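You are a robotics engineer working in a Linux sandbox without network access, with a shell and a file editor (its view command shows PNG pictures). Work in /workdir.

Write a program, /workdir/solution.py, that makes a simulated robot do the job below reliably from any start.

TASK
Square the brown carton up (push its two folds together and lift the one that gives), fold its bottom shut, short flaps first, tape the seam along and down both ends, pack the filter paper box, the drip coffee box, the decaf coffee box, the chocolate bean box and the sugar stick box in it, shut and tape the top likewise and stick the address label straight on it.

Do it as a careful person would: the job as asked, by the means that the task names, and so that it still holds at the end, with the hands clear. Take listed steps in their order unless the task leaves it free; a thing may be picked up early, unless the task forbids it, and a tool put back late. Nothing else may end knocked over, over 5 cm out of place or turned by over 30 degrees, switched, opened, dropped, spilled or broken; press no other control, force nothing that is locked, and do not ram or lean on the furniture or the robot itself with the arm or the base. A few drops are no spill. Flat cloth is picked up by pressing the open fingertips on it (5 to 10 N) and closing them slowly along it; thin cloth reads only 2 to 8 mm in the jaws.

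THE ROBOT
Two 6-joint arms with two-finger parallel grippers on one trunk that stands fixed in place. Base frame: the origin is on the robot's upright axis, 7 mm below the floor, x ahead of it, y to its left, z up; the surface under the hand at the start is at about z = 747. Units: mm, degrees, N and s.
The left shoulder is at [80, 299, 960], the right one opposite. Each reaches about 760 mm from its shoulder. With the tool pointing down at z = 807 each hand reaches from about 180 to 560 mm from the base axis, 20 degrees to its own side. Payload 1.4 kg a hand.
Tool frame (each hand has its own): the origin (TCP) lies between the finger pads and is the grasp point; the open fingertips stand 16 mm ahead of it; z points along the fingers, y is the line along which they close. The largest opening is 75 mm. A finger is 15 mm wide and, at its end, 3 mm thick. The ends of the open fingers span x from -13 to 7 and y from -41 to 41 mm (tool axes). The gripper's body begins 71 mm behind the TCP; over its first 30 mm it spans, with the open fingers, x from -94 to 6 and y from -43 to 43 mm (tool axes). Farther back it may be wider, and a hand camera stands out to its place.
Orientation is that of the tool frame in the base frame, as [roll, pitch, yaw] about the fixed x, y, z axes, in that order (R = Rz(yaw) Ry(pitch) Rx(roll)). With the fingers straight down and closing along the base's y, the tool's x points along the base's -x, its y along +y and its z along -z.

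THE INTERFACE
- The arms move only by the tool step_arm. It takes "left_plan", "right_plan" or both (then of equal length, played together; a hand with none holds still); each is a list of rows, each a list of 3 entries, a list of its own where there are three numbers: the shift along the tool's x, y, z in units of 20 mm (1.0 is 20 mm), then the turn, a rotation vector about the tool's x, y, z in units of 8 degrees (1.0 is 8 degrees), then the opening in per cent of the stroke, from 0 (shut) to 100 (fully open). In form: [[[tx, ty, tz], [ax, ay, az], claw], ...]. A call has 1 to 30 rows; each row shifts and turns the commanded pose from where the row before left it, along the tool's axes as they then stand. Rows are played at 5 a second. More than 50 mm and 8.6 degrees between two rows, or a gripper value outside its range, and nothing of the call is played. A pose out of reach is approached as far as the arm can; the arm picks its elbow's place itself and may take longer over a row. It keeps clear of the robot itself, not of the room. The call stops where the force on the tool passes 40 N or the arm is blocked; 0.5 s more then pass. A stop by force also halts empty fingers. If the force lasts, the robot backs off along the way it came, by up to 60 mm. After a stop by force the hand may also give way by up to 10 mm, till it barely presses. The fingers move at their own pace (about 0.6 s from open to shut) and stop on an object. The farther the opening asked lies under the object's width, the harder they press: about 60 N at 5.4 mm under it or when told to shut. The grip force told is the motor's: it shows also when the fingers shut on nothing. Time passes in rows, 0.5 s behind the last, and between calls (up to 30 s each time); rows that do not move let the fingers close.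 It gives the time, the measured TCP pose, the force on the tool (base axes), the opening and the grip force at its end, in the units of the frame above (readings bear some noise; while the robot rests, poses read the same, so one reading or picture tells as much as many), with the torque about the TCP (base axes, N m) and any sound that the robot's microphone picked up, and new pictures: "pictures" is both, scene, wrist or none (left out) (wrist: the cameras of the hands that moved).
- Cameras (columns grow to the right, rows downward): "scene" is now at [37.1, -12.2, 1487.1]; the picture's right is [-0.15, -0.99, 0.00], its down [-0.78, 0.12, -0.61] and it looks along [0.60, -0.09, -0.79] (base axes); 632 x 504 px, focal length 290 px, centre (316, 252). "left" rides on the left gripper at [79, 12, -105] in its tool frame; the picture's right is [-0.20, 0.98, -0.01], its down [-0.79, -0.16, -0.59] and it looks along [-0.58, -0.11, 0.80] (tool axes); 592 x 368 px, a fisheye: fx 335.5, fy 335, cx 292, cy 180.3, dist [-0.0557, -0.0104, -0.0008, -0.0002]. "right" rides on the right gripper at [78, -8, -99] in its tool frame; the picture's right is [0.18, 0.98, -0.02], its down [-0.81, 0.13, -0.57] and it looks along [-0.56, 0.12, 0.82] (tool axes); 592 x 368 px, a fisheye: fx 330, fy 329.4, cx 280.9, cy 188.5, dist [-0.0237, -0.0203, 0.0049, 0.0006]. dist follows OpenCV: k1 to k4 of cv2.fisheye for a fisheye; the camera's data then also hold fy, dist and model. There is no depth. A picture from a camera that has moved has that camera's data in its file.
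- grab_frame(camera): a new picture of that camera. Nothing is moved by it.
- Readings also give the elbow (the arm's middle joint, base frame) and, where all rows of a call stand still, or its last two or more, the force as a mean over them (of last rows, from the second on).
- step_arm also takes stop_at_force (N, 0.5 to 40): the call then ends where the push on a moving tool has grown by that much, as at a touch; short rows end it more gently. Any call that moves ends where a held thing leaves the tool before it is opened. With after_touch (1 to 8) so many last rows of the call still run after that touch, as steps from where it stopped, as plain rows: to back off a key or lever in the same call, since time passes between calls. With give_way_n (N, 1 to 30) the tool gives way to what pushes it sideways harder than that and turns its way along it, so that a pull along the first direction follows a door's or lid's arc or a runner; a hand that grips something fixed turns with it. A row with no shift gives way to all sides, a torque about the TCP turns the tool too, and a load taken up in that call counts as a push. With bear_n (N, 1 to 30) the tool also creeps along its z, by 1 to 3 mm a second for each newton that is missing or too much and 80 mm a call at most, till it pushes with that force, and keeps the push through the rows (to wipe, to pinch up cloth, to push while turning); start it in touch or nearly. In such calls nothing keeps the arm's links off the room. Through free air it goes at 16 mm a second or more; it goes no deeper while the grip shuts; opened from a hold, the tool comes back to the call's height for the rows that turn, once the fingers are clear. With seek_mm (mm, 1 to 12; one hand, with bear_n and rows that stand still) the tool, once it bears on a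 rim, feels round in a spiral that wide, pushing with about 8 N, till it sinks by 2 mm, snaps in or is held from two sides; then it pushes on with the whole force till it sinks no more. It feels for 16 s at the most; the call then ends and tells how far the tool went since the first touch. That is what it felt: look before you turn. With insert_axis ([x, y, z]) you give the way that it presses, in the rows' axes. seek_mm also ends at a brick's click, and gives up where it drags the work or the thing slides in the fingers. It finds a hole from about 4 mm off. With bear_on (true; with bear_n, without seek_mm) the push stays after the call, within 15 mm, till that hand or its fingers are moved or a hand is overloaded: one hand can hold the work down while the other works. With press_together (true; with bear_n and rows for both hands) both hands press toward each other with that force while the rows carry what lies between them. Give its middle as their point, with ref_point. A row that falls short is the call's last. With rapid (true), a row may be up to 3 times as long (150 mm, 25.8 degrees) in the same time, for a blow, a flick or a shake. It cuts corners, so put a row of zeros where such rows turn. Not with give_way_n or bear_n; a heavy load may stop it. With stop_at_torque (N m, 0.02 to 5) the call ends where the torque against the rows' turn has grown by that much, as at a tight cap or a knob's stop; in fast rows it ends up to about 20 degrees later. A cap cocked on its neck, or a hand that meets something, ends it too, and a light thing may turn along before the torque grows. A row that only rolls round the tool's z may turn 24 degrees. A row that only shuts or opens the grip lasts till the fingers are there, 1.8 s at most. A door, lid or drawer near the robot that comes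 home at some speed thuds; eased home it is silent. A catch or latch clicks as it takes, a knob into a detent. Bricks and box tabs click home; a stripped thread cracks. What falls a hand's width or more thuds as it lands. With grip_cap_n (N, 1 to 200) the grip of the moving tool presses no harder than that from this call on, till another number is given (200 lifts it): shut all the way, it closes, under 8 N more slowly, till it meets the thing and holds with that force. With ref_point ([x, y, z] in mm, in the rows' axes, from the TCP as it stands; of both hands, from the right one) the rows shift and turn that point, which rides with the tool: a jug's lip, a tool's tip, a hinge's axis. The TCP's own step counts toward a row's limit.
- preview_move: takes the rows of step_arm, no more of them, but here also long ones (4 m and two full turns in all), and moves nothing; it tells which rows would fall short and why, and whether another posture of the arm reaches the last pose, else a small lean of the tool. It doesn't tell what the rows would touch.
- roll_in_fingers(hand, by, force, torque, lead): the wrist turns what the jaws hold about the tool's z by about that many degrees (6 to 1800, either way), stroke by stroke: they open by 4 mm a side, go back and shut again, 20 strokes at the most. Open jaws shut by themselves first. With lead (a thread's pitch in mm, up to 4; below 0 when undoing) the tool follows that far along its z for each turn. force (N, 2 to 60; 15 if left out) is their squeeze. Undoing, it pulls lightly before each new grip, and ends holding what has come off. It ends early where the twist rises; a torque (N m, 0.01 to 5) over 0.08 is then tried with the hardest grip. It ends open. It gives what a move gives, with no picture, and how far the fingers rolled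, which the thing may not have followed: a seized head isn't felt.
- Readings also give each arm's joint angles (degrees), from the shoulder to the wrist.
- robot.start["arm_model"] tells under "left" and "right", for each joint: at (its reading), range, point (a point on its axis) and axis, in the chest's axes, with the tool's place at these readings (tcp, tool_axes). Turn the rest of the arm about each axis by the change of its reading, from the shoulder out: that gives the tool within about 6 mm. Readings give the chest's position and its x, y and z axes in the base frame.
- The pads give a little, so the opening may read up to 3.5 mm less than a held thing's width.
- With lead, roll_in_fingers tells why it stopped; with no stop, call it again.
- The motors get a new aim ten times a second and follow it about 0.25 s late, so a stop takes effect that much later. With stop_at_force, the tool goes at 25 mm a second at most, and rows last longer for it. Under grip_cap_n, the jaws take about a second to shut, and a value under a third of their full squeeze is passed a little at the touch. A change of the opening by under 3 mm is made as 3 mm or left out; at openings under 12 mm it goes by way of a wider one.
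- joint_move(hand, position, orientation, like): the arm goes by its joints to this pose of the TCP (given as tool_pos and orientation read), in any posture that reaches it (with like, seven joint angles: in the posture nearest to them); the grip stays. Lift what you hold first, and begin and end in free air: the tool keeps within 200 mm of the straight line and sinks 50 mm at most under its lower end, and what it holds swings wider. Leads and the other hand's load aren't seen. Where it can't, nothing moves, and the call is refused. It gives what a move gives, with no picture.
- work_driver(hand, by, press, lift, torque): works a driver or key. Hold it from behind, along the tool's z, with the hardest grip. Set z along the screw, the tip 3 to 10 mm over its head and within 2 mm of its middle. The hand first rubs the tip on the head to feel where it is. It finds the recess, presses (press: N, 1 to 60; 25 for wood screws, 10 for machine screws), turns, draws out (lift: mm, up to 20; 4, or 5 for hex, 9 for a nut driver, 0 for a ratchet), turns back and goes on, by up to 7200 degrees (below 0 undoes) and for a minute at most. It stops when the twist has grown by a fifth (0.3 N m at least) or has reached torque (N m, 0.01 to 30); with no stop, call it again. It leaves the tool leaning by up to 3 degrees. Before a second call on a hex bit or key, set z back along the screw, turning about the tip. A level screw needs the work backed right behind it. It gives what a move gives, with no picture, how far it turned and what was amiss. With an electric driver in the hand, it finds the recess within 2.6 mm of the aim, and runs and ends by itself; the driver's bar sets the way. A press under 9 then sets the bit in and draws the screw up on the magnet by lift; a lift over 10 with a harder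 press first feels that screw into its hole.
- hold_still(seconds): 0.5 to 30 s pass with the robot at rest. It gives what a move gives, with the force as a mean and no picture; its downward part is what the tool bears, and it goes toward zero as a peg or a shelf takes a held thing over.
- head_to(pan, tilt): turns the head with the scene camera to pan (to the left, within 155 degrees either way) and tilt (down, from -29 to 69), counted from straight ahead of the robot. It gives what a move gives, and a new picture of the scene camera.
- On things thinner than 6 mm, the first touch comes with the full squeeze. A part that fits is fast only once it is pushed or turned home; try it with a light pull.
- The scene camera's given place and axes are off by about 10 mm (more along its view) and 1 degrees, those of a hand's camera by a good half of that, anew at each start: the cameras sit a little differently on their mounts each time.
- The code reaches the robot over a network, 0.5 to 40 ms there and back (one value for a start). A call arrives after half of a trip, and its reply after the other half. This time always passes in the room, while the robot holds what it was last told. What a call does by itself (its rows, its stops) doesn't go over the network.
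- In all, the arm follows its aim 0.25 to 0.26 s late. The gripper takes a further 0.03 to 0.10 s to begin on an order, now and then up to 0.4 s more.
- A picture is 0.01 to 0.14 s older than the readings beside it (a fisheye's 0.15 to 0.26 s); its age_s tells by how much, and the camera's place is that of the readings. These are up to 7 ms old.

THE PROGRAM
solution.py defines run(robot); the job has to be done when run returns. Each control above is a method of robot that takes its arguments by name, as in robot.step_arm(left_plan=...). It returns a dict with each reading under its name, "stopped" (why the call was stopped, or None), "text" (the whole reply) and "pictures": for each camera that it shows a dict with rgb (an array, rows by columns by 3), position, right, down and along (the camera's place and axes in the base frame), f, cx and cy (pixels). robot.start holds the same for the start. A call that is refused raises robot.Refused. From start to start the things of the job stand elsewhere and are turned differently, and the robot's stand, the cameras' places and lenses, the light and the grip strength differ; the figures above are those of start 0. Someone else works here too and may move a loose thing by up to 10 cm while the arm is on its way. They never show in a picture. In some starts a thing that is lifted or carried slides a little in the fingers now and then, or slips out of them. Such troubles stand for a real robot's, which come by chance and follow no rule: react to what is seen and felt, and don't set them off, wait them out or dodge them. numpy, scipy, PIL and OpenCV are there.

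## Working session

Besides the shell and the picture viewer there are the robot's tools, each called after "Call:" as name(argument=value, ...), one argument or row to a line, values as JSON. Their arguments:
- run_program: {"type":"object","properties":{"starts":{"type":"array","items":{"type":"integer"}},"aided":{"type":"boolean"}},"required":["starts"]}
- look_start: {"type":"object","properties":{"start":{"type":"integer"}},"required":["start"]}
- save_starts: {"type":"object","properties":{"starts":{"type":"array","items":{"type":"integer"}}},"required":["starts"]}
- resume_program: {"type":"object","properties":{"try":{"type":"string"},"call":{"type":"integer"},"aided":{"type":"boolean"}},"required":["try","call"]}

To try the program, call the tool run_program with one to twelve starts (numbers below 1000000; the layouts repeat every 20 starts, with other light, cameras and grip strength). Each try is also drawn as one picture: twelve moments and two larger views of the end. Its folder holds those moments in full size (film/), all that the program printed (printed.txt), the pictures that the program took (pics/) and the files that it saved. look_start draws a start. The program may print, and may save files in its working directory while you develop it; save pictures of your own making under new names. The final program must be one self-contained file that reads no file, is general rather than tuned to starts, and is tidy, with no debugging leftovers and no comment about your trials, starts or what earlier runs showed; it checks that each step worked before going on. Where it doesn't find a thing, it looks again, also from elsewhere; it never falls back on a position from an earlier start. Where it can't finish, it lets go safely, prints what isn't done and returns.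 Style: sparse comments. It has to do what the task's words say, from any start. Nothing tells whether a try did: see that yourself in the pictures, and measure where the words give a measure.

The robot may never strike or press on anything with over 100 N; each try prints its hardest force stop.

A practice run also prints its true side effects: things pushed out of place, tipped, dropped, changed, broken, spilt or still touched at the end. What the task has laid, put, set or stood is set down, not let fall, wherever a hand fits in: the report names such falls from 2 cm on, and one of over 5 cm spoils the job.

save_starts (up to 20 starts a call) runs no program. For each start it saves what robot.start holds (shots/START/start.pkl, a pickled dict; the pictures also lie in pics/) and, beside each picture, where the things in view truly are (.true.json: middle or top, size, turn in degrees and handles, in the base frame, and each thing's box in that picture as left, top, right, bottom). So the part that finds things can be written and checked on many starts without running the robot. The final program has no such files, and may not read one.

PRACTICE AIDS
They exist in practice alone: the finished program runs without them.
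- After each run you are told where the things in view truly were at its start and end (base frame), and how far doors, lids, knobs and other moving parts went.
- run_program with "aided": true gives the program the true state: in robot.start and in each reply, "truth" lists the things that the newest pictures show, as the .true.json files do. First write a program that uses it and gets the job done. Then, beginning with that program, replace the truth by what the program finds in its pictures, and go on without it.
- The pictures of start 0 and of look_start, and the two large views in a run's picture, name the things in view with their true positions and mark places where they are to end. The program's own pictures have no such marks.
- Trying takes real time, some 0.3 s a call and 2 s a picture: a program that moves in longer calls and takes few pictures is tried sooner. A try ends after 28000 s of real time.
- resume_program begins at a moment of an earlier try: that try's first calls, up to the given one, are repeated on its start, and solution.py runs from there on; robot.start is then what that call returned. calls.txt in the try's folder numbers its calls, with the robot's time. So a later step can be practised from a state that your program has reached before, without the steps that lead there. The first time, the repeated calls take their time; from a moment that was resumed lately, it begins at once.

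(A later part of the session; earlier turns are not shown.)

```bash
cd /workdir && ./lg 075 4 2 2 | grep -vE "TROU|call|left \[|span" | head -9 | sed -E 's/ t=[0-9]+//; s/ o[0-9]+//g' | cut -c1-140; for s in 2 7; do ./lf 075 $s 3 4 | grep -E "^(carton|short|moved|TROU)" | sed -E 's/ [lr]\[[^]]*\] e\[[^]]*\]//g; s/ off .* shear/ shear/; s/ err.*//; s/TROUBLE.*/T/' | head -$((s==2?8:13)) | paste -sd'|'; done; ./lf 075 7 5 5 | grep held
```

```text
square 14 [-135 0 16 0 -35 15 39 0]
open l[353 336 745] e[-2 -5 2] F[-6 13 2] r[461 -20 768] e[0 1 -3] F[6 -14 0] C[394 225 739] y-74 t3 bw=178 
open l[353 334 746] e[-2 -7 3] F[-7 24 0] r[461 -11 775] e[0 10 4] F[8 -22 4] C[395 226 732] y-73 t0 bw=167 
open l[350 335 745] e[-5 -6 1] F[-3 13 0] r[461 11 831] e[5 15 11] F[4 -12 6] C[395 225 733] y-71 t0 bw=142 
dragged l[379 263 756] e[-5 1 -1] F[1 -2 6] r[436 63 757] e[-5 1 -1] F[-1 -2 9] C[377 240 732] y-76 t0 bw=178 
square 14 [-131 0 10 0 -34 15 41 0]
open l[340 351 746] e[-3 -1 2] F[-4 16 0] r[444 -4 780] e[3 9 8] F[4 -16 5] C[381 241 733] y-75 t0 bw=161 
open l[325 332 750] e[-18 -20 6] F[-8 19 0] r[471 49 845] e[30 61 73] F[4 -18 19] C[383 229 736] y-64 t2 bw=127 
open l[328 296 770] e[-14 -56 25] F[0 0 -1] r[416 101 819] e[-21 96 -1] F[-2 -3 1] C[375 180 748] y-67 t8 bw=61 
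carton@166 0 [403 104] 10 shear -2 [0 0]|moved C[384 80 861] y-85 t89 bw=70 |carton@182 1 [459 109] 6 shear -8 [4 10]|carton@185 1 [459 109] 5 shear -9 [4 10]|short C[391 87 857] y-79 bw=84|carton@198 1 [465 107] 8 shear -8 [30 10]|T|carton@201 1 [464 107] 10 shear -6 [30 9]
carton@136 0 [424 145] 16 shear 0 [0 0]|moved C[383 80 868] y-85 t93 |carton@152 1 [457 112] 7 shear -9 [2 5]|carton@155 1 [457 112] 7 shear -10 [2 5]|moved C[384 91 860] y-82 bw=80 |carton@171 1 [459 115] 6 shear -10 [2 5]|moved C[387 88 860] y-83 bw=76 |carton@187 1 [460 116] 7 shear -10 [2 4]|moved C[386 86 860] y-84 bw=75 |carton@203 1 [459 115] 5 shear -10 [2 4]|short C[394 90 860] y-80 bw=83|carton@216 1 [465 114] 8 shear -9 [26 3]|T
 held [-2.1 -1.8 0.3 -1.6 -0.6 -1.9] 0.86
 held [0.8 -1.6 0.6 -1.2 0.6 -2.3] 0.94
held l[463 298 1082] e[0 -3 1] r[463 74 921] e[-1 -3 -5] C[387 131 860] y-91 bbf=90 fbf=91
 held [-4.2 0.8 0.3 0.1 0.2 0.1] 0.9
 held [8.8 -0.7 -1.6 -0.6 -1.1 -2.5] 0.45
TROUBLE the tape gun is not seen in the right hand free_hands:2366 pass_gun:1744 see_held_gun:1306
```

```bash
cd /workdir && for s in 2 4 7 15; do echo "== $s"; ./lf 075 $s 7 7 | grep -E "^(pack|shift|fetch| hover|TROU)" | sed -E 's/TROUBLE.*/T/; s/^pack ([a-z]+) .*\] /P \1 /; s/^shift [a-z]+ left (-?[0-9]+) .* ([0-9]+ [0-9]+ -?[0-9]+)\]/S \1 \2/; s/ hover/h/; s/^fetch [a-z]+ /F /' | paste -sd'|';  ./lf 075 $s 7 7 | grep -E "^ [a-z]+ \[-?[0-9]+ -?[0-9][0-9]+ " | paste -sd'|'; done
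```

```text
== 2
P filter 5|h 0.0 0.88|P drip 9|h 0.0 0.93|P decaf 8|h 0.1 0.7|T|P decaf 8|h 0.06 0.68|T|P decaf 8|h 0.02 0.68|P chocolate 9|h 0.01 0.83|P sugar 11|h 0.01 0.87
 filte [-4 57 23] 90 tilt 2 | drip [-19 -58 29] 89 tilt 2 | drip [-12 -57 40] -86 tilt 55 | drip [-52 -56 33] -81| drip [-52 -56 33] -81| decaf [13 -51 27] -90| choco [-4 47 52] -90| sugar [11 -43 62] 89
== 4
P filter -54|S 18 340 330 50|h 0.02 0.65|P filter 7|h 0.0 0.95|T|P filter 7|h 0.0 0.94|P drip 9|h 0.0 0.96|P decaf 8|h 0.02 0.78|P chocolate 9|h 0.0 0.97|P sugar 11|h 0.04 0.45
 filte [-2 48 25] 90 tilt 2 | drip [-16 -60 32] -89 tilt 4 | drip [1 -57 39] -87 tilt 28 | drip [-43 -57 35] -79| drip [-43 -57 35] -80| decaf [18 -56 29] 88| choco [0 46 54] -90| sugar [13 -54 64] 89
== 7
P filter -52|S 18 390 380 -25|h 0.01 0.34|P filter 6|h 0.0 0.96|P drip -45|F -22 -4 [1.2 29.3 -49 22.4 106.7] [618 118] 16|h 1.0 0.0|T|P drip -44|F -28 -34 [4 6.1 6.3 18.8 110.2] [600 148] 36|h 0.0 0.0|T|P drip 8|h 0.0 0.91|P decaf 8|h 0.02 0.73|P chocolate 9|h 0.0 0.78|P sugar -11|S 15 490 580 -25|h 0.06 0.72|P sugar 11|h 0.0 0.73
 filte [-2 52 22] 88 tilt 2 | drip [-18 -59 27] -89 tilt 1 | drip [-6 -56 36] -78 tilt 79 | drip [-49 -60 33] -80| drip [-49 -60 33] -80| decaf [13 -54 27] 88| choco [2 49 52] 90| sugar [14 -48 62] 90
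== 15
P filter 7|h 0.0 0.92|P drip 9|h 0.0 1.0|P decaf 8|h 0.01 0.73|P chocolate 10|h 0.0 0.96|P sugar 11|h 0.12 0.82|T|P sugar 11|h 0.14 0.81
 filte [-2 53 22] 89 tilt 2 | drip [-17 -61 28] 89 tilt 2 | drip [-20 -61 27] 90 tilt 1 | drip [-51 -60 27] -89| drip [-51 -60 27] -89| decaf [16 -54 26] 88| choco [0 47 51] -90| sugar [13 -49 61] -89
```

```bash
cd /workdir && wc -l src/*.py && cat src/main.py && cat src/label.py
```

```text
   286 src/boxes.py
   192 src/calib.py
    51 src/cam.py
   258 src/fold.py
   147 src/kin.py
   126 src/label.py
   100 src/main.py
    95 src/move.py
   220 src/plan.py
   226 src/rig.py
   404 src/see.py
   199 src/tape.py
   103 src/things.py
  2407 total


def working_zone(cell):
    return [Block(spot(cell, 475, 90), (650, 480, 200))]


def make_room(cell):
    find_things(cell)
    goal = squaring_spot(cell)
    for _ in range(4):
        swept = [flat_block(blend(cell.flat, goal, s)) for s in (0.25, 0.5, 0.75, 1)]
        swept = [Block(b.T, b.size + (45, 45, 200)) for b in swept] + [Block(goal @ pose((0, 140, 0)), (160, 120, 200))]
        if np.all(np.less(gap(cell.flat, goal), (16, 4))):
            break
        clear_boxes(cell, working_zone(cell) + swept, swept)
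        drag_flat(cell, goal)
        cell.rest()
        see_flat(cell)
    clear_boxes(cell, working_zone(cell) + swept)


def square_carton(cell):
    make_room(cell)
    square_up(cell)


def turn_bottom_up(cell):
    roll_carton(cell, 1)


def turn_top_up(cell):
    roll_carton(cell, 3)
    clear_boxes(cell, working_zone(cell))


def pack_boxes(cell):
    for name in BOXES:
        if name not in cell.packed:
            to_bench(cell, BENCH, lambda: cell.packed and packing_plan(cell, cell.carton, name)[0] > 6)
            pack_box(cell, name)


def tape_seam(cell):
    to_bench(cell, BENCH, lambda: steadying_hold(cell, Roller(cell, GUN_GRIPS["left"]), 40))
    pick_gun(cell)
    pass_gun(cell, "right", "left")
    run_tape(cell)


def free_hands(cell):
    """Puts back whatever the hands hold, and parks them."""
    for hand, name in cell.holding.items():
        if name != "label" and cell.opening(hand) < 8:
            cell.hold(hand)
            if cell.arms[hand].width < 8:
                cell.go(hand, cell.aim(hand), 20, dwell=3)
    if cell.holding["left"] == "gun":
        cell.rest("right")
        pass_gun(cell, "left", "right")
    if cell.holding["right"] == "gun":
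        cell.rest("left")
        return_gun(cell)
    for hand, name in cell.holding.items():
        if name in BOXES:
            cell.travel(hand, raised(cell.taken_at, 50), speed=150)
            cell.go(hand, cell.taken_at, speed=40, dwell=1)
            let_go(cell, hand, cell.opening(hand) + 18)
    cell.rest()


STEPS = [("look the table over", get_ready), ("make room", make_room), ("square the carton", square_carton),
         ("turn its bottom up", turn_bottom_up), ("fold the bottom", fold_bottom), ("tape the bottom", tape_seam),
         ("turn it top up", turn_top_up), ("pack the boxes", pack_boxes), ("fold the top", fold_top),
         ("tape the top", tape_seam), ("stick the label on", stick_label)]


def persist(cell, step, tries=7):
    done = False
    for attempt in range(tries + 1):
        try:
            if attempt:
                free_hands(cell)
            if not done and attempt < tries:
                step(cell)
                done = True
                free_hands(cell)
            return done
        except Trouble as trouble:
            print("Trouble: %s." % trouble)
            note('TROUBLE', trouble, where())
    return False


def run(robot):
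    cell = Cell(robot)
    for i, (_, step) in enumerate(STEPS):
        if not persist(cell, step):
            print("Not done: %s." % ", ".join(name for name, _ in STEPS[i:]))
            return
    print("The carton is packed, taped and labelled.")


LABEL_SPOT = vec(-6, 0, 0)


def label_grip(bend, skew, flip):
    """The hand on the label's near edge, one finger above it and one below; the edge is bent up as the hand slopes."""
    R = ry(bend) @ rz(skew) @ axes((1, 0, 0), x=(0, math.copysign(1, flip), 0))
    return pose((7 - LABEL[0] / 2, -30 * math.sin(math.radians(skew)), 0), R) @ pose((0, 0, -9))


def label_plan(cell):
    balls, others = hand_balls(24), cell.solids("carton")
    solids, target = Solids(cell.solids("feeder").blocks + cell.blocks["feeder"][:1]), cell.carton.rim @ pose(LABEL_SPOT)

    def score(v):
        taking, laying = label_grip(v[0], *v[2:]), label_grip(*v[1:])
        room = [ease("right", cell.label @ pose(p) @ taking, balls[8:], solids) for p in ((0, 0, 0), (-30, 0, 0), (-20, 0, 100))]
        room += [ease("right", target @ pose(p) @ laying, balls, others) - 15 for p in ((0, 0, 0), (18, 0, 90), (-35, 0, 10))]
        return min([10] + room) - abs(v[0] - 20) / 10 - abs(v[1] - 28) / 5 - abs(v[2]) / 15

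    value, v = search(score, (5, 20, -70, -1), (65, 50, 70, 1), 9.8, 300)
    note('label plan', round(value), v)
    return v


def take_label(cell, grip):
    cell.travel("right", cell.label @ pose((-30, 0, 0)) @ grip, 24)
    cell.go("right", cell.label @ grip, speed=30)
    cell.settle("right")
    cell.grip("right", 0, grip_cap_n=25)
    cell.hold("right", "label", np.array([[0, 0, 60, 60]]))
    cell.move({"right": [cell.label @ pose(p) @ grip for p in ((-5, 0, 25), (-20, 0, 100))]}, speed=30)
    snap(cell, 'off')


def label_offset(cell, expected):
    """How the label lies shifted and turned from where it is expected."""
    view = cell.look()
    v, quality, _ = match([(view, weighed(filled(view, blobs(coloured(view, "sheet"), 100)), hidden(cell, view)),
                            lambda v: [Block(expected @ pose((*v[:2], 0), rz(v[2])), LABEL).corners()])], (0, 0, 0), (25, 25, 25))
    note('  held label', v, round(quality, 2))
    return pose((*v[:2], 0), rz(v[2])) if quality > 0.6 else None


def pinning_hand(cell, target, beside):
    """How the left hand stands to press on the label, clear of the right one."""
    balls, solids = hand_balls(0), cell.solids("carton")

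    def score(v):
        stages = [{"left": Goal(target @ tip((x, 0, z), slant(*v)), push=-force * UP), "right": Goal(T)}
                  for T in beside for x, z, force in ((-15, 0, 9), (-15, 0, 0), (-15, 40, 0), (42, 40, 0))]
        room = [min(cell.apart(s, balls), ease("left", s["left"].T, balls, solids)) for s in stages]
        return min(20, *room) - v[1] / 10

    value, v = search(score, (-180, 0, -180), (30, 45, 180), 19, 200)
    note('pin', round(value), v)
    return slant(*v)


def lay_label(cell, bend, *style):
    grip = label_grip(bend, *style)
    cell.travel("right", cell.carton.rim @ pose(LABEL_SPOT + (0, 0, 85)) @ grip, speed=120)
    cell.settle("right")
    slip = label_offset(cell, cell.at("right") @ inv(label_grip(-9, *style)))
    if slip is None:
        cell.hold("right")
        raise Trouble("the label is not seen in the hand")
    target, slip[0, 3] = see_carton(cell).rim @ pose(LABEL_SPOT), 0

    def right(x, z):
        return target @ pose((x, 0, z)) @ inv(slip) @ grip

    def left(x, y, z=0, force=0):
        return Goal(target @ tip((x, y, z), pinning), 0, -force * UP)

    pinning = pinning_hand(cell, target, (right(0, 4), right(-35, 12)))
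    snap(cell, 'over')
    cell.go("right", right(18, 68), speed=40)
    cell.settle("right")
    cell.move({"right": [right(6, 30), right(0, 5)]}, speed=30)
    cell.settle("right", within=2)
    snap(cell, 'laid')
    cell.hold("right")
    cell.travel("left", left(30, 0, 40).T, 0)
    cell.move({"left": [left(x, 0, *a) for x in (35, 12, -12) for a in ((12,), (0,), (0, 9), (0, 9), (0,), (12,))][:-2]}, speed=40, dwell=2)
    cell.label_laid = True
    snap(cell, 'pinned')
    cell.grip("right", 12)
    cell.go("right", right(-35, 12), speed=20)
    snap(cell, 'away')
    cell.move({"left": [left(-12, 0), left(-12, 0, 12), left(30, 0, 40)]}, speed=40)
    cell.rest()


def label_on_lid(cell):
    found = label_offset(cell, see_carton(cell).rim @ pose(LABEL_SPOT))
    if found is None:
        raise Trouble("the label is not seen on the carton")
    return pose(LABEL_SPOT) @ found


def rub_label(cell):
    place = label_on_lid(cell)
    target = cell.carton.rim @ place

    def dab(x, z=0, force=0):
        return Goal(target @ tip((x, 0, z), slant(-25, 12, 0)), 44, -force * UP)

    cell.travel("left", dab(0, 20).T, 44)
    cell.move({"left": [dab(x, *a) for x in (0, 20, 39, -20, -39) for a in ((12,), (0,), (0, 9), (0, 9), (0,), (12,))]}, speed=50)
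    cell.rest()
    snap(cell, 'done')


def stick_label(cell):
    if not cell.label_laid:
        if not cell.holding["right"]:
            see_label(cell)
            see_carton(cell)
            bend, *cell.label_style = label_plan(cell)
            take_label(cell, label_grip(bend, *cell.label_style[1:]))
        lay_label(cell, *cell.label_style)
    rub_label(cell)
    if abs(heading(label_on_lid(cell))) > 8:
        raise Trouble("the label does not lie straight on the carton")
```

```bash
cd /workdir && cat src/see.py src/move.py
```

```text
# Hue, saturation and lightness ranges, in log chromaticity about the camera's white.
COLOURS = {"table": (95, 160, 0.14, 9, 0), "carton": (-82, -30, 0.12, 0.58, 0), "red": (-33, 24, 0.45, 9, 0),
           "roll": (-75, -30, 0.45, 9, 0), "label": (-180, 180, 0, 0.17, 1.45), "sheet": (-180, 180, 0, 0.2, 1.1),
           "filter paper box": (-180, 180, 0, 0.2, 1.15), "drip coffee box": (-73, -34, 0.55, 9, 0),
           "decaf coffee box": (163, 200, 0.33, 9, 0), "chocolate bean box": (0, 60, 0.2, 0.8, 0),
           "sugar stick box": (-105, -73, 0.45, 9, 0)}


def chroma(view):
    smooth = cv2.GaussianBlur(view.rgb.astype(np.float32), (0, 0), 0.7)
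    logs = np.log(smooth + 8)
    return logs[..., 0] - logs[..., 1] + 1j * (logs[..., 2] - logs[..., 1]), smooth.mean(2)


def middling(tints):
    return np.median(tints.real) + 1j * np.median(tints.imag)


def white_balance(views):
    """A camera's tint on white things; the table's lightness and tint; the saturation of any broad green surface."""
    tint, light = (np.array(a) for a in zip(*map(chroma, views)))
    pale = (np.abs(tint - (0.06 - 0.12j)) < 0.22) & (light < 225)
    white = middling(tint[pale & (light > np.percentile(light[pale], 96))])
    table = ((tint - white) * np.exp(-2.3j)).real > 0.15
    green = (np.abs(np.angle(white - tint, deg=True) - 5) < 25) & (np.abs(np.abs(tint - white) - 0.32) < 0.17)
    return white, np.median(light[table]), middling(tint[table]) - white, abs(middling(tint[green]) - white) if green.mean() > 0.01 else 0


def coloured(view, name):
    if not hasattr(view, "tint"):
        tint, light = chroma(view)
        view.tint, view.light = tint - view.white[0], light / view.white[1]
    first, last, weakest, strongest, darkest = COLOURS[name]
    hue, strength = np.angle(view.tint, deg=True), np.abs(view.tint)
    if name == "decaf coffee box":
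        weakest = max(weakest, view.white[3] + 0.12)
    return ((hue - first) % 360 <= last - first) & (strength >= weakest) & (strength < strongest) & (view.light > darkest)


def bare(view):
    return coloured(view, "table") & (np.abs(view.tint / view.white[2] - 1) < 0.45)


def grown(mask, by):
    return cv2.dilate(mask.astype(np.uint8), np.ones((2 * by + 1,) * 2, np.uint8)) > 0


def blobs(mask, least):
    """The mask's patches, largest first, each as its outline."""
    outlines = cv2.findContours(mask.astype(np.uint8), cv2.RETR_EXTERNAL, cv2.CHAIN_APPROX_NONE)[0]
    return [c[:, 0] for c in sorted(outlines, key=cv2.contourArea, reverse=True) if cv2.contourArea(c) >= least]


def filled(view, outlines):
    return cv2.drawContours(np.zeros(view.rgb.shape[:2], np.uint8), list(outlines), -1, 1, -1) > 0


def hidden(cell, view, point=None, skip=()):
    """The pixels that the robot covers, and known things that are nearer than the point."""
    eye = view.T[:3, 3]
    mask = view.cover([PLATE.corners()] * (view.camera == "scene"), 2).astype(np.uint8)
    for hand, (q, width) in view.hands.items():
        balls = arm_balls(hand, q, hand_balls(width), whole=True)
        for *centre, radius in balls[:32] if hand == view.camera else balls:
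            if (centre - eye) @ view.T[:3, 2] > radius:
                at = view.project(centre + (radius + 5) * np.vstack([view.T[:3, :3].T, np.zeros(3)]))
                cv2.circle(mask, tuple(at[3].astype(int).tolist()), int(np.linalg.norm(at - at[3], axis=1).max() * 1.1) + 1, 1, -1)
    if point is not None:
        nearer = [b for b in cell.solids("table", "trunk", *skip).blocks if b.T[2, 3] + b.size.max() / 2 > point[2]
                  and np.linalg.norm(b.T[:3, 3] - eye) < np.linalg.norm(point - eye) and (b.T[:3, 3] - eye) @ view.T[:3, 2] > 30]
        mask |= view.cover([b.balls(60)[:, :3] for b in nearer])
    return mask > 0


def match(layers, start, span, samples=60):
    """Fit outlines to pictures. Each layer is a view, its pixels' weights, and the convex parts shape(v) to lay over them.
    Gives the parameters v that cover the most weight, how well the first layer is filled, and that weight."""
    start, span = np.array(start, float), np.array(span, float)
    windows = []
    for view, weights, shape in layers:
        seen = view.project(np.vstack([p for step in np.vstack([np.diag(span), -np.diag(span)]) for p in shape(start + step)]))
        low, high = (np.clip(p, 0, weights.shape[::-1]).astype(int) for p in (seen.min(0) - 8, seen.max(0) + 8))
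        if (high - low).min() < 4:
            return start, 0.0, 0.0
        zoom = 360 / (high - low).max()
        field = cv2.resize(weights[low[1]:high[1], low[0]:high[0]].astype(np.float32), None, fx=zoom, fy=zoom)
        windows.append((view, shape, low, zoom, field, cv2.GaussianBlur(field, (0, 0), max(2, 0.9 * zoom))))

    def drawn(v, view, shape, low, zoom, field, _):
        canvas, parts = np.zeros(field.shape, np.uint8), shape(v)
        points = 8 * ((view.project(np.vstack(parts)) - low + 0.5) * zoom - 0.5)
        for part in np.split(np.clip(points, -1e5, 1e5).astype(np.int32), np.cumsum([len(p) for p in parts])[:-1]):
            cv2.fillConvexPoly(canvas, cv2.convexHull(part), 1, shift=3)
        return canvas

    def score(v):
        doubt, canvases = 0.002 * np.sum(((v - start) / span) ** 2), [drawn(v, *w) for w in windows]
        return sum((cv2.mean(w[5], c)[0] - doubt) * cv2.countNonZero(c) / w[3] ** 2 for w, c in zip(windows, canvases))

    v = search(score, start - span, start + span, samples=samples, seeds=[start])[1]
    for step in (1.0, -0.5):
        simplex = v + step * np.vstack([np.zeros(len(v)), np.diag(np.minimum(span, 3))])
        v = minimize(lambda u: -score(u), v, method="Nelder-Mead", options={"initial_simplex": simplex, "xatol": 0.1, "fatol": 9}).x
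    covered = windows[0][4][drawn(v, *windows[0]) > 0]
    return v, covered.sum() / (np.maximum(np.abs(covered), 0.2).sum() + 1), score(v)


def weighed(mask, covered):
    return np.where(mask, 1.0, np.where(covered, 0.0, -1.0))


def on_table(cell, view, outline, height=0.0):
    return view.on_plane(outline, (0, 0, cell.table + height))


def footprint(points):
    """Middle, turn of the longer side, and sides of the smallest rectangle round the points."""
    (x, y), (a, b), turn = cv2.minAreaRect(points[:, :2].astype(np.float32))
    return vec(x, y, wrap(turn + 90 * (b > a), 180)), max(a, b), min(a, b)


def patches(cell, view, mask, height, sizes):
    """The mask's patches over the table whose longer side lies within the sizes, with their footprints."""
    for outline in blobs(mask, 12):
        if view.rays(outline)[:, 2].max() < -0.1:
            middle, length, _ = footprint(on_table(cell, view, outline, height))
            if sizes[0] < length < sizes[1] and cell.inland(middle) > -60:
                yield outline, middle


def find_table(cell, view, points):
    over = points[(np.abs(points[:, :2] - (430, 50)) < (280, 380)).all(1) & (np.abs(points[:, 2] - 755) < 50), 2]
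    cell.table = max(over, key=lambda z: np.sum(np.abs(over - z) < 2)) - 13
    cell.blocks["table"] = [Block(pose((600, 0, cell.table - 50)), (1400, 3000, 100))]
    outlines = blobs(opened(bare(view) & ~hidden(cell, view), 3), 1500)
    if not outlines:
        raise Trouble("the table is not in sight")
    cell.edges = ConvexHull(on_table(cell, view, np.vstack(outlines))[:, :2]).equations


def find_sheet(cell, view):
    """The instruction sheet that stands on the table, to keep clear of it."""
    paper = opened(filled(view, blobs(coloured(view, "sheet") & ~hidden(cell, view), 1500)), 15)
    for outline in blobs(paper, 1500):
        lower = outline[outline[:, 1] > outline[:, 1].max() - 70]
        hull = cv2.approxPolyDP(cv2.convexHull(on_table(cell, view, lower)[:, :2].astype(np.float32)), 20, True)[:, 0]
        sides = [(a, b) for a, b in zip(hull, np.roll(hull, 1, 0)) if abs(a[1] - b[1]) > 200 and cell.inland((a + b) / 2) > 0]
        if sides:
            a, b = min(sides, key=lambda ends: ends[0][0] + ends[1][0])
            turn = wrap(math.degrees(math.atan2(*(a - b)[::-1])) - 90, 180)
            v, quality, _ = match([(view, weighed(paper, False), lambda v: [sheet_block(spot(cell, *v)).corners()])],
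                                  (*(a + b) / 2, turn), (40, 60, 12))
            note('sheet', v, round(quality, 2))
            if quality > 0.7:
                cell.blocks.setdefault("sheet", []).append(sheet_block(spot(cell, *v)))


def find_flat_in(cell, view):
    mask = opened(filled(view, blobs(opened(coloured(view, "carton"), 3) & (cell.inland(ground(cell, view)) > 0), 500)), 9)
    starts = [(*cell.flat[:2, 3], heading(cell.flat))] if cell.flat is not None else []
    for _, (x, y, turn) in patches(cell, view, mask, 8, (250, 520)):
        starts.append((*((x, y) + 75 * rz(wrap(turn - 90, 180))[:2, 1]), wrap(turn - 90, 180)))
    for start in starts:
        weights = carton_weights(cell, view, vec(*start[:2], cell.table))
        v, quality, _ = match([(view, weights, lambda v: [flat_block(spot(cell, *v)).corners()])], start, (50, 50, 20))
        vnote('flat', v, round(quality, 2))
        if quality > 0.7:
            cell.card_light = np.median(view.light[view.cover([flat_block(spot(cell, *v)).corners()]) & (weights > 0)])
            return spot(cell, *v)


def ground(cell, view):
    rays = view.rays(np.dstack(np.indices(view.rgb.shape[:2])[::-1]))
    return view.T[:3, 3] + rays * ((cell.table - view.T[2, 3]) / np.minimum(rays[..., 2:], -0.01))


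def carton_weights(cell, view, middle):
    """Brown counts for less where the room beyond the table, the tape roll or the orange box may be brown too."""
    brown = opened(coloured(view, "carton") | coloured(view, "roll"), 2) > 0
    similar = [b.corners() for n in ("gun", "sheet", "drip coffee box") for b in cell.blocks.get(n, [])]
    doubtful = (cell.inland(ground(cell, view)) < 0) | view.cover(similar, 1)
    weights = weighed(brown | filled(view, blobs(brown & ~doubtful, 500)), hidden(cell, view, middle, ["carton"]))
    return np.where((doubtful | hidden(cell, view)) & (weights > 0), 0.3, weights)


def find_gun_in(cell, view, expected=None):
    mask = coloured(view, "red")
    found = [middle[:2] for _, middle in patches(cell, view, opened(mask, 2), 48, (55, 190))]
    starts = [] if expected is None else [(*expected[:2, 3], heading(expected))]
    for hub, handle in itertools.permutations(found, 2):
        if 100 < np.linalg.norm(hub - handle) < 155:
            turn = math.degrees(math.atan2(*(hub - handle)[::-1])) - 12
            starts.append((*(hub - rz(turn)[:2, :2] @ (32, 11)), turn))
    layer = view, weighed(mask, hidden(cell, view)), lambda v: gun_parts(raised(spot(cell, *v), 29), view)[:2]
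    for start in starts:
        v, quality, _ = match([layer], start, (15, 15, 10), 10)
        vnote('gun', v, round(quality, 2))
        if quality > 0.7:
            return raised(spot(cell, *v), 29)


def find_label_in(cell, view):
    fits = []
    for outline, middle in patches(cell, view, opened(coloured(view, "label"), 2), FEEDER[2], (70, 135)):
        face = filled(view, [cv2.convexHull(outline)])
        dark = (view.light < 0.45 * np.median(view.light[face])) & ~bare(view)
        if np.mean(dark[grown(face, 7) & ~grown(face, 2)]) > 0.25:
            fits.append(match([(view, weighed(face, hidden(cell, view)),
                                lambda v: [Block(raised(spot(cell, *v), FEEDER[2]), LABEL).corners()])], middle, (15, 15, 20), 10))
    v, quality, _ = max(fits, key=lambda fit: fit[1], default=(None, 0, 0))
    vnote('label', v, round(quality, 2))
    return raised(spot(cell, *v), FEEDER[2]) if quality > 0.75 else None


def find_box_in(cell, view, name):
    white = name == "filter paper box"
    others = ["gun", "feeder", "sheet"] + [n for n in BOXES if white and n != name]
    mask = coloured(view, name) & ~view.cover([b.corners() for n in others for b in cell.blocks.get(n, [])], 1)
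    mask = opened(cv2.morphologyEx((mask & ~hidden(cell, view)).astype(np.uint8), cv2.MORPH_CLOSE, np.ones((3, 3), np.uint8)), 3)
    fits = []
    for outline, middle in patches(cell, view, mask, 25, (35, 190)):
        patch = filled(view, [cv2.convexHull(outline)])
        lit = np.percentile(view.light[patch], 80)
        if lit < (1.3 if white else 0.6):
            continue
        top = filled(view, [cv2.convexHull(np.argwhere(patch & (view.light > 0.75 * lit))[:, ::-1].astype(np.int32))])
        covered = hidden(cell, view, vec(*middle[:2], cell.table + 20), [name])
        for order in ((0, 1, 2), (0, 2, 1), (1, 2, 0)):
            size = BOXES[name][list(order)]
            v, quality, weight = match([(view, weighed(top, covered), lambda v: [lying(cell, v, size).corners()[1::2]]),
                                        (view, 0.5 * weighed(patch, covered | (view.light < 0.55 * lit)),
                                         lambda v: [lying(cell, v, size).corners()])], middle, (25, 25, 90), 30)
            quality *= np.mean(view.cover([lying(cell, v, size).corners()], 1)[patch])
            vnote('  ', order, round(quality, 2), round(weight / (top.sum() + 0.5 * patch.sum()), 2))
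            if quality > 0.65:
                fits.append((weight / (top.sum() + 0.5 * patch.sum()) - 0.03 * (order[2] != 2), lying(cell, v, size)))
    quality, block = max(fits, key=lambda fit: fit[0], default=(0, None))
    vnote(name[:5], round(quality, 2), len(fits))
    return block


def lying(cell, v, size):
    return Block(raised(spot(cell, *v), size[2] / 2), size)


def fit_carton(cell, view, guess, reach):
    """The carton near its guessed place, with the lean of its walls and of its open flaps."""
    end = int(guess.turns > 1)
    loose = 0.01 + 25 * (guess.turns % 2) * (guess.flaps[end] < 45)

    def posed(v):
        carton = Carton(spot(cell, *v[:3]), guess.turns, guess.flaps, v[3])
        carton.flaps[end] = v[4:]
        return carton

    start = (*guess.place[:2, 3], heading(guess.place), 0, *guess.flaps[end])
    span = (reach, reach, 8 + reach / 4, 0.01 + 25 * (guess.flaps[0, 0] < 45), *loose)
    weights = carton_weights(cell, view, guess.body[:3, 3] - 40 * UP)
    v, quality, weight = match([(view, weights, lambda v: posed(v).parts())], start, span, 2 * reach)
    outline = view.cover(posed(v).parts(), 2)
    spill = np.sum((weights == 1) & grown(outline, 12) & ~outline) / max(np.sum((weights != 0) & outline), 1)
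    shading = np.mean((view.cover(posed(v).lid()) == (view.light > 0.75 * cell.card_light))[outline & (weights > 0)])
    vnote('  fit', guess.turns, v.round(), round(quality, 2), round(spill, 2), round(shading, 2))
    return quality - 2 * spill, shading, posed(np.r_[v[:4], np.where(guess.flaps[end] < 45, np.minimum(v[4:], 30), guess.flaps[end])])


def find_carton_in(cell, view, rolls=(0,)):
    """Its outline is much the same however it is rolled; the lit top tells these apart."""
    known, fits = cell.carton, []
    for n in rolls:
        for reach in (25, 130) * (0 <= known.turns + n <= 3):
            quality, shading, carton = fit_carton(cell, view, known.at(known.place, n), reach)
            if quality > 0.6:
                fits.append((quality + shading - 0.15 * abs(n), carton))
            if quality > 0.82:
                break
    return max(fits, key=lambda fit: fit[0], default=(0, None))[1]


def glances(cell):
    """Pictures to search in: as things stand, with the hands out of the way, then from elsewhere."""
    yield cell.look()
    cell.rest()
    for gaze in ((0, 56), (25, 48), (-25, 48)):
        yield cell.look(gaze=gaze)
    for hand in HANDS:
        if not cell.holding[hand]:
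            for q in SURVEY[4], SURVEY[-1]:
                cell.travel(hand, chain(hand, vec(*q))[-1], STROKE, dwell=2)
                yield cell.look(hand)
            cell.rest(hand)


def look_for(cell, name, finder, *args):
    for view in glances(cell):
        found = finder(cell, view, *args)
        if found is not None:
            return found
    raise Trouble("the %s is nowhere to be seen" % name)


def alike(expected, found, within=12):
    return found is not None and gap(expected, found)[0] < within and abs(wrap(heading(found) - heading(expected), 180)) < within


def confirm(cell, name, place, seen_there):
    """The arms may hinder a last look, so a place that a clear look has since borne out is not doubted again."""
    if not seen_there and not alike(place, cell.doubted, 4):
        cell.doubted = place
        raise Trouble("the %s is not where it was" % name)


def set_carton(cell, carton):
    cell.carton, cell.blocks["carton"] = carton, [carton.block]


def see_carton(cell, rolls=(0,)):
    set_carton(cell, look_for(cell, "carton", find_carton_in, rolls))
    return cell.carton


def confirm_carton(cell):
    if cell.carton is None:
        return confirm(cell, "carton", cell.flat, alike(cell.flat, find_flat_in(cell, cell.look())))
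    found = find_carton_in(cell, cell.look())
    confirm(cell, "carton", cell.carton.place, alike(cell.carton.place, found and found.place))


def confirm_box(cell, hand, name):
    view, box = cell.look(hand), cell.blocks[name][0]
    inside, edge, around = (view.cover([Block(box.T, box.size + (m, m, 0)).corners()]) & ~hidden(cell, view) for m in (-5, 5, 25))
    own = coloured(view, name)
    amiss = np.sum(bare(view) & inside) + np.sum(own & around & ~edge)
    note('  hover', round(amiss / max(inside.sum(), 1), 2), round(np.sum(own & inside) / max(inside.sum(), 1), 2))
    confirm(cell, name, box.T, amiss <= 0.08 * inside.sum() <= 0.32 * np.sum(own & inside))


def see_flat(cell):
    cell.flat = look_for(cell, "flat carton", find_flat_in)
    cell.blocks["carton"] = [flat_block(cell.flat)]
    return cell.flat


def see_gun(cell):
    G = look_for(cell, "tape gun", find_gun_in)
    cell.blocks["gun"] = gun_blocks(G)
    return G


def see_held_gun(cell, hand):
    """The gun's pose in this hand, seen edge on by the head and face on by the other hand."""
    expected, pivot = cell.at(hand) @ inv(cell.gun_grip), pose(cell.gun_grip[:3, 3])

    def posed(v):
        return expected @ pivot @ nudge(v) @ inv(pivot)

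    def layers(view):
        red, covered = coloured(view, "red"), hidden(cell, view) & (np.abs(view.tint) < 0.2)
        return [(view, weighed(red, covered), lambda v: gun_parts(posed(v), view)[:2]),
                (view, weighed(red | coloured(view, "roll"), covered), lambda v: gun_parts(posed(v), view))]

    v, quality, _ = match(layers(cell.look(other(hand))) + layers(cell.look()), np.zeros(6), (20, 8, 5, 2, 2, 15))
    note('  held', v.round(1), round(quality, 2))
    if quality < 0.5:
        raise Trouble("the tape gun is not seen in the %s hand" % hand)
    return posed(v)


def see_label(cell):
    cell.label = look_for(cell, "address label", find_label_in)
    cell.blocks["feeder"] = feeder_blocks(cell.label)
    return cell.label


def see_boxes(cell):
    missing = [n for n in BOXES if n not in cell.packed][::-1]
    cell.rest()
    for view in glances(cell):
        for name in missing[:]:
            block = find_box_in(cell, view, name)
            if block:
                cell.blocks[name] = [block]
                missing.remove(name)
        if not missing:
            return
    raise Trouble("the %s is nowhere to be seen" % missing[0])


def get_ready(cell):
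    views = survey(cell)
    points = fit_calibration(cell, views)
    cell.white = {c: white_balance([v for v in views if v.camera == c]) for c in HANDS + ("scene",)}
    view = cell.look()
    find_table(cell, view, points)
    find_sheet(cell, view)


def find_things(cell):
    cell.gun_home = see_gun(cell)
    see_label(cell)
    see_flat(cell)
    see_boxes(cell)


BENCH, FOLDING = (462, 135, -2), (460, 115, 5)


def spot(cell, x, y, yaw=0):
    return pose((x, y, cell.table), rz(yaw))


def together(cell, stages, **kw):
    return cell.move({h: [stage[h] for stage in stages] for h in HANDS}, **kw)


def carton_path(before, after, steps):
    """Poses of the carton's body on its way, each with the angle that it has rolled over its far lower edge."""
    rolled, way = after.turns - before.turns, []
    A, B = before.place @ pose((rolled * after.height, 0, 0)), after.place @ pose((-rolled * before.height, 0, 0))
    for s in np.linspace(0, 1, steps + 1):
        lift, angle = rolled * np.interp(s, (0, 0.55, 0.75), (8, 10, 14 if after.turns == 1 else 1)), 90 * rolled * s
        edge = blend(A, B, min(1, s + 0.6 * rolled * s)) @ pose((0, 0, lift), ry(angle))
        way.append((edge @ inv(A) @ before.body, angle))
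    return [(before.body, 0)] + way + [(after.body, 90 * rolled)]


def fist_on(hand, after, v, K, angle, off=0):
    """A fist on an end wall, level enough not to skid. Set off from each other, the fists keep a loose carton square."""
    s, facing = side(hand), axes(UP, x=np.cross(K[:3, 1], UP))
    x, z, spun = {1: (10 * s, -35, 52), 2: (52, 11, 32), 3: (-8, 39, 40)}[after.turns]
    spin = v[2] - s * min(angle, spun)
    return tip(apply(K, (x, s * (LONG / 2 + off), z)), facing @ rz(s * v[0]) @ rx(s * v[1]) @ axes((0, -s, 0), x=UP) @ rz(spin))


def fist_plan(cell, hand, before, after):
    fist, solids, path = hand_balls(0), cell.solids("carton"), carton_path(before, after, 3)
    marks = path + [(*path[0], 22), (*path[-1], 22)]

    def score(v):
        wall = Solids([Block(before.body, (400, LONG, 400))]).room(moved(fist_on(hand, after, v, *path[0]), fist[10:]))
        room = [ease(hand, fist_on(hand, after, v, *mark), fist, solids) for mark in marks]
        return min(20, 4 * wall, *room) - abs(v[0] - 20) / 3 - abs(v[1] - 3) / 3

    value, v = search(score, (5, -5, -180), (35, 13, 180), 18, 60)
    note('  fist', hand, round(value), v.round())
    if value < -15:
        raise Trouble("the %s hand cannot get at the carton's end" % hand)
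    return v


def move_carton(cell, after):
    """Slides the carton, or gives it a quarter roll, between both fists."""
    before, force = cell.carton, 6 + len(cell.packed)
    pull = 0.3 * len(cell.packed) * unit(after.place[:3, 3] - before.place[:3, 3] + UP / 1000)
    styles, path = {h: fist_plan(cell, h, before, after) for h in HANDS}, carton_path(before, after, 10)

    def stage(mark, off=0, push=0, pull=0):
        return {h: Goal(fist_on(h, after, styles[h], *mark, off), 0, pull - push * side(h) * mark[0][:3, 1]) for h in HANDS}

    for h in HANDS:
        cell.travel(h, stage(path[0], 22)[h].T, 0)
    confirm_carton(cell)
    cell.settle(*HANDS)
    together(cell, [stage(path[0]), stage(path[0], 0, force)], speed=40, dwell=2)
    together(cell, [stage(mark, 0, force, pull) for mark in path[:-1]], speed=50, dwell=2)
    show(cell, 'moved')
    together(cell, [stage(path[-1], 0, force, -UP)], speed=30, dwell=2)
    together(cell, [stage(path[-1]), stage(path[-1], 22)], speed=40)
    show(cell, '>let go')
    set_carton(cell, after)


def roll_carton(cell, turns):
    """Rolls the carton on, away from the robot, till it has made so many quarter turns."""
    def room(after):
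        outline = moved(inv(carton.body), carton.block.balls(50))
        return min(cell.solids("carton", "table").room(moved(K, outline)) for K, _ in carton_path(carton, after, 6)[2:])

    for _ in range(6):
        cell.rest()
        carton = see_carton(cell, (0, -1, 1))
        if carton.turns >= turns:
            break
        places = [spot(cell, *(BENCH if carton.turns else FOLDING)) @ pose((-back, 0, 0)) for back in (0, 30, 60)]
        move_carton(cell, best_of([carton.at(place, 1) for place in places], room, 12))
    if carton.turns != turns:
        raise Trouble("the carton does not come to stand the right way up")


def to_bench(cell, where=BENCH, good=lambda: False):
    bench, slack = spot(cell, *where), (9, 3, 9) if where == BENCH else (15, 4, 9)
    for attempt in range(4):
        cell.rest()
        carton = see_carton(cell)
        if attempt == 3 or np.all(np.less((*gap(carton.place, bench), abs(carton.shear)), slack)) or good():
            return
        move_carton(cell, carton.at(bench))
```

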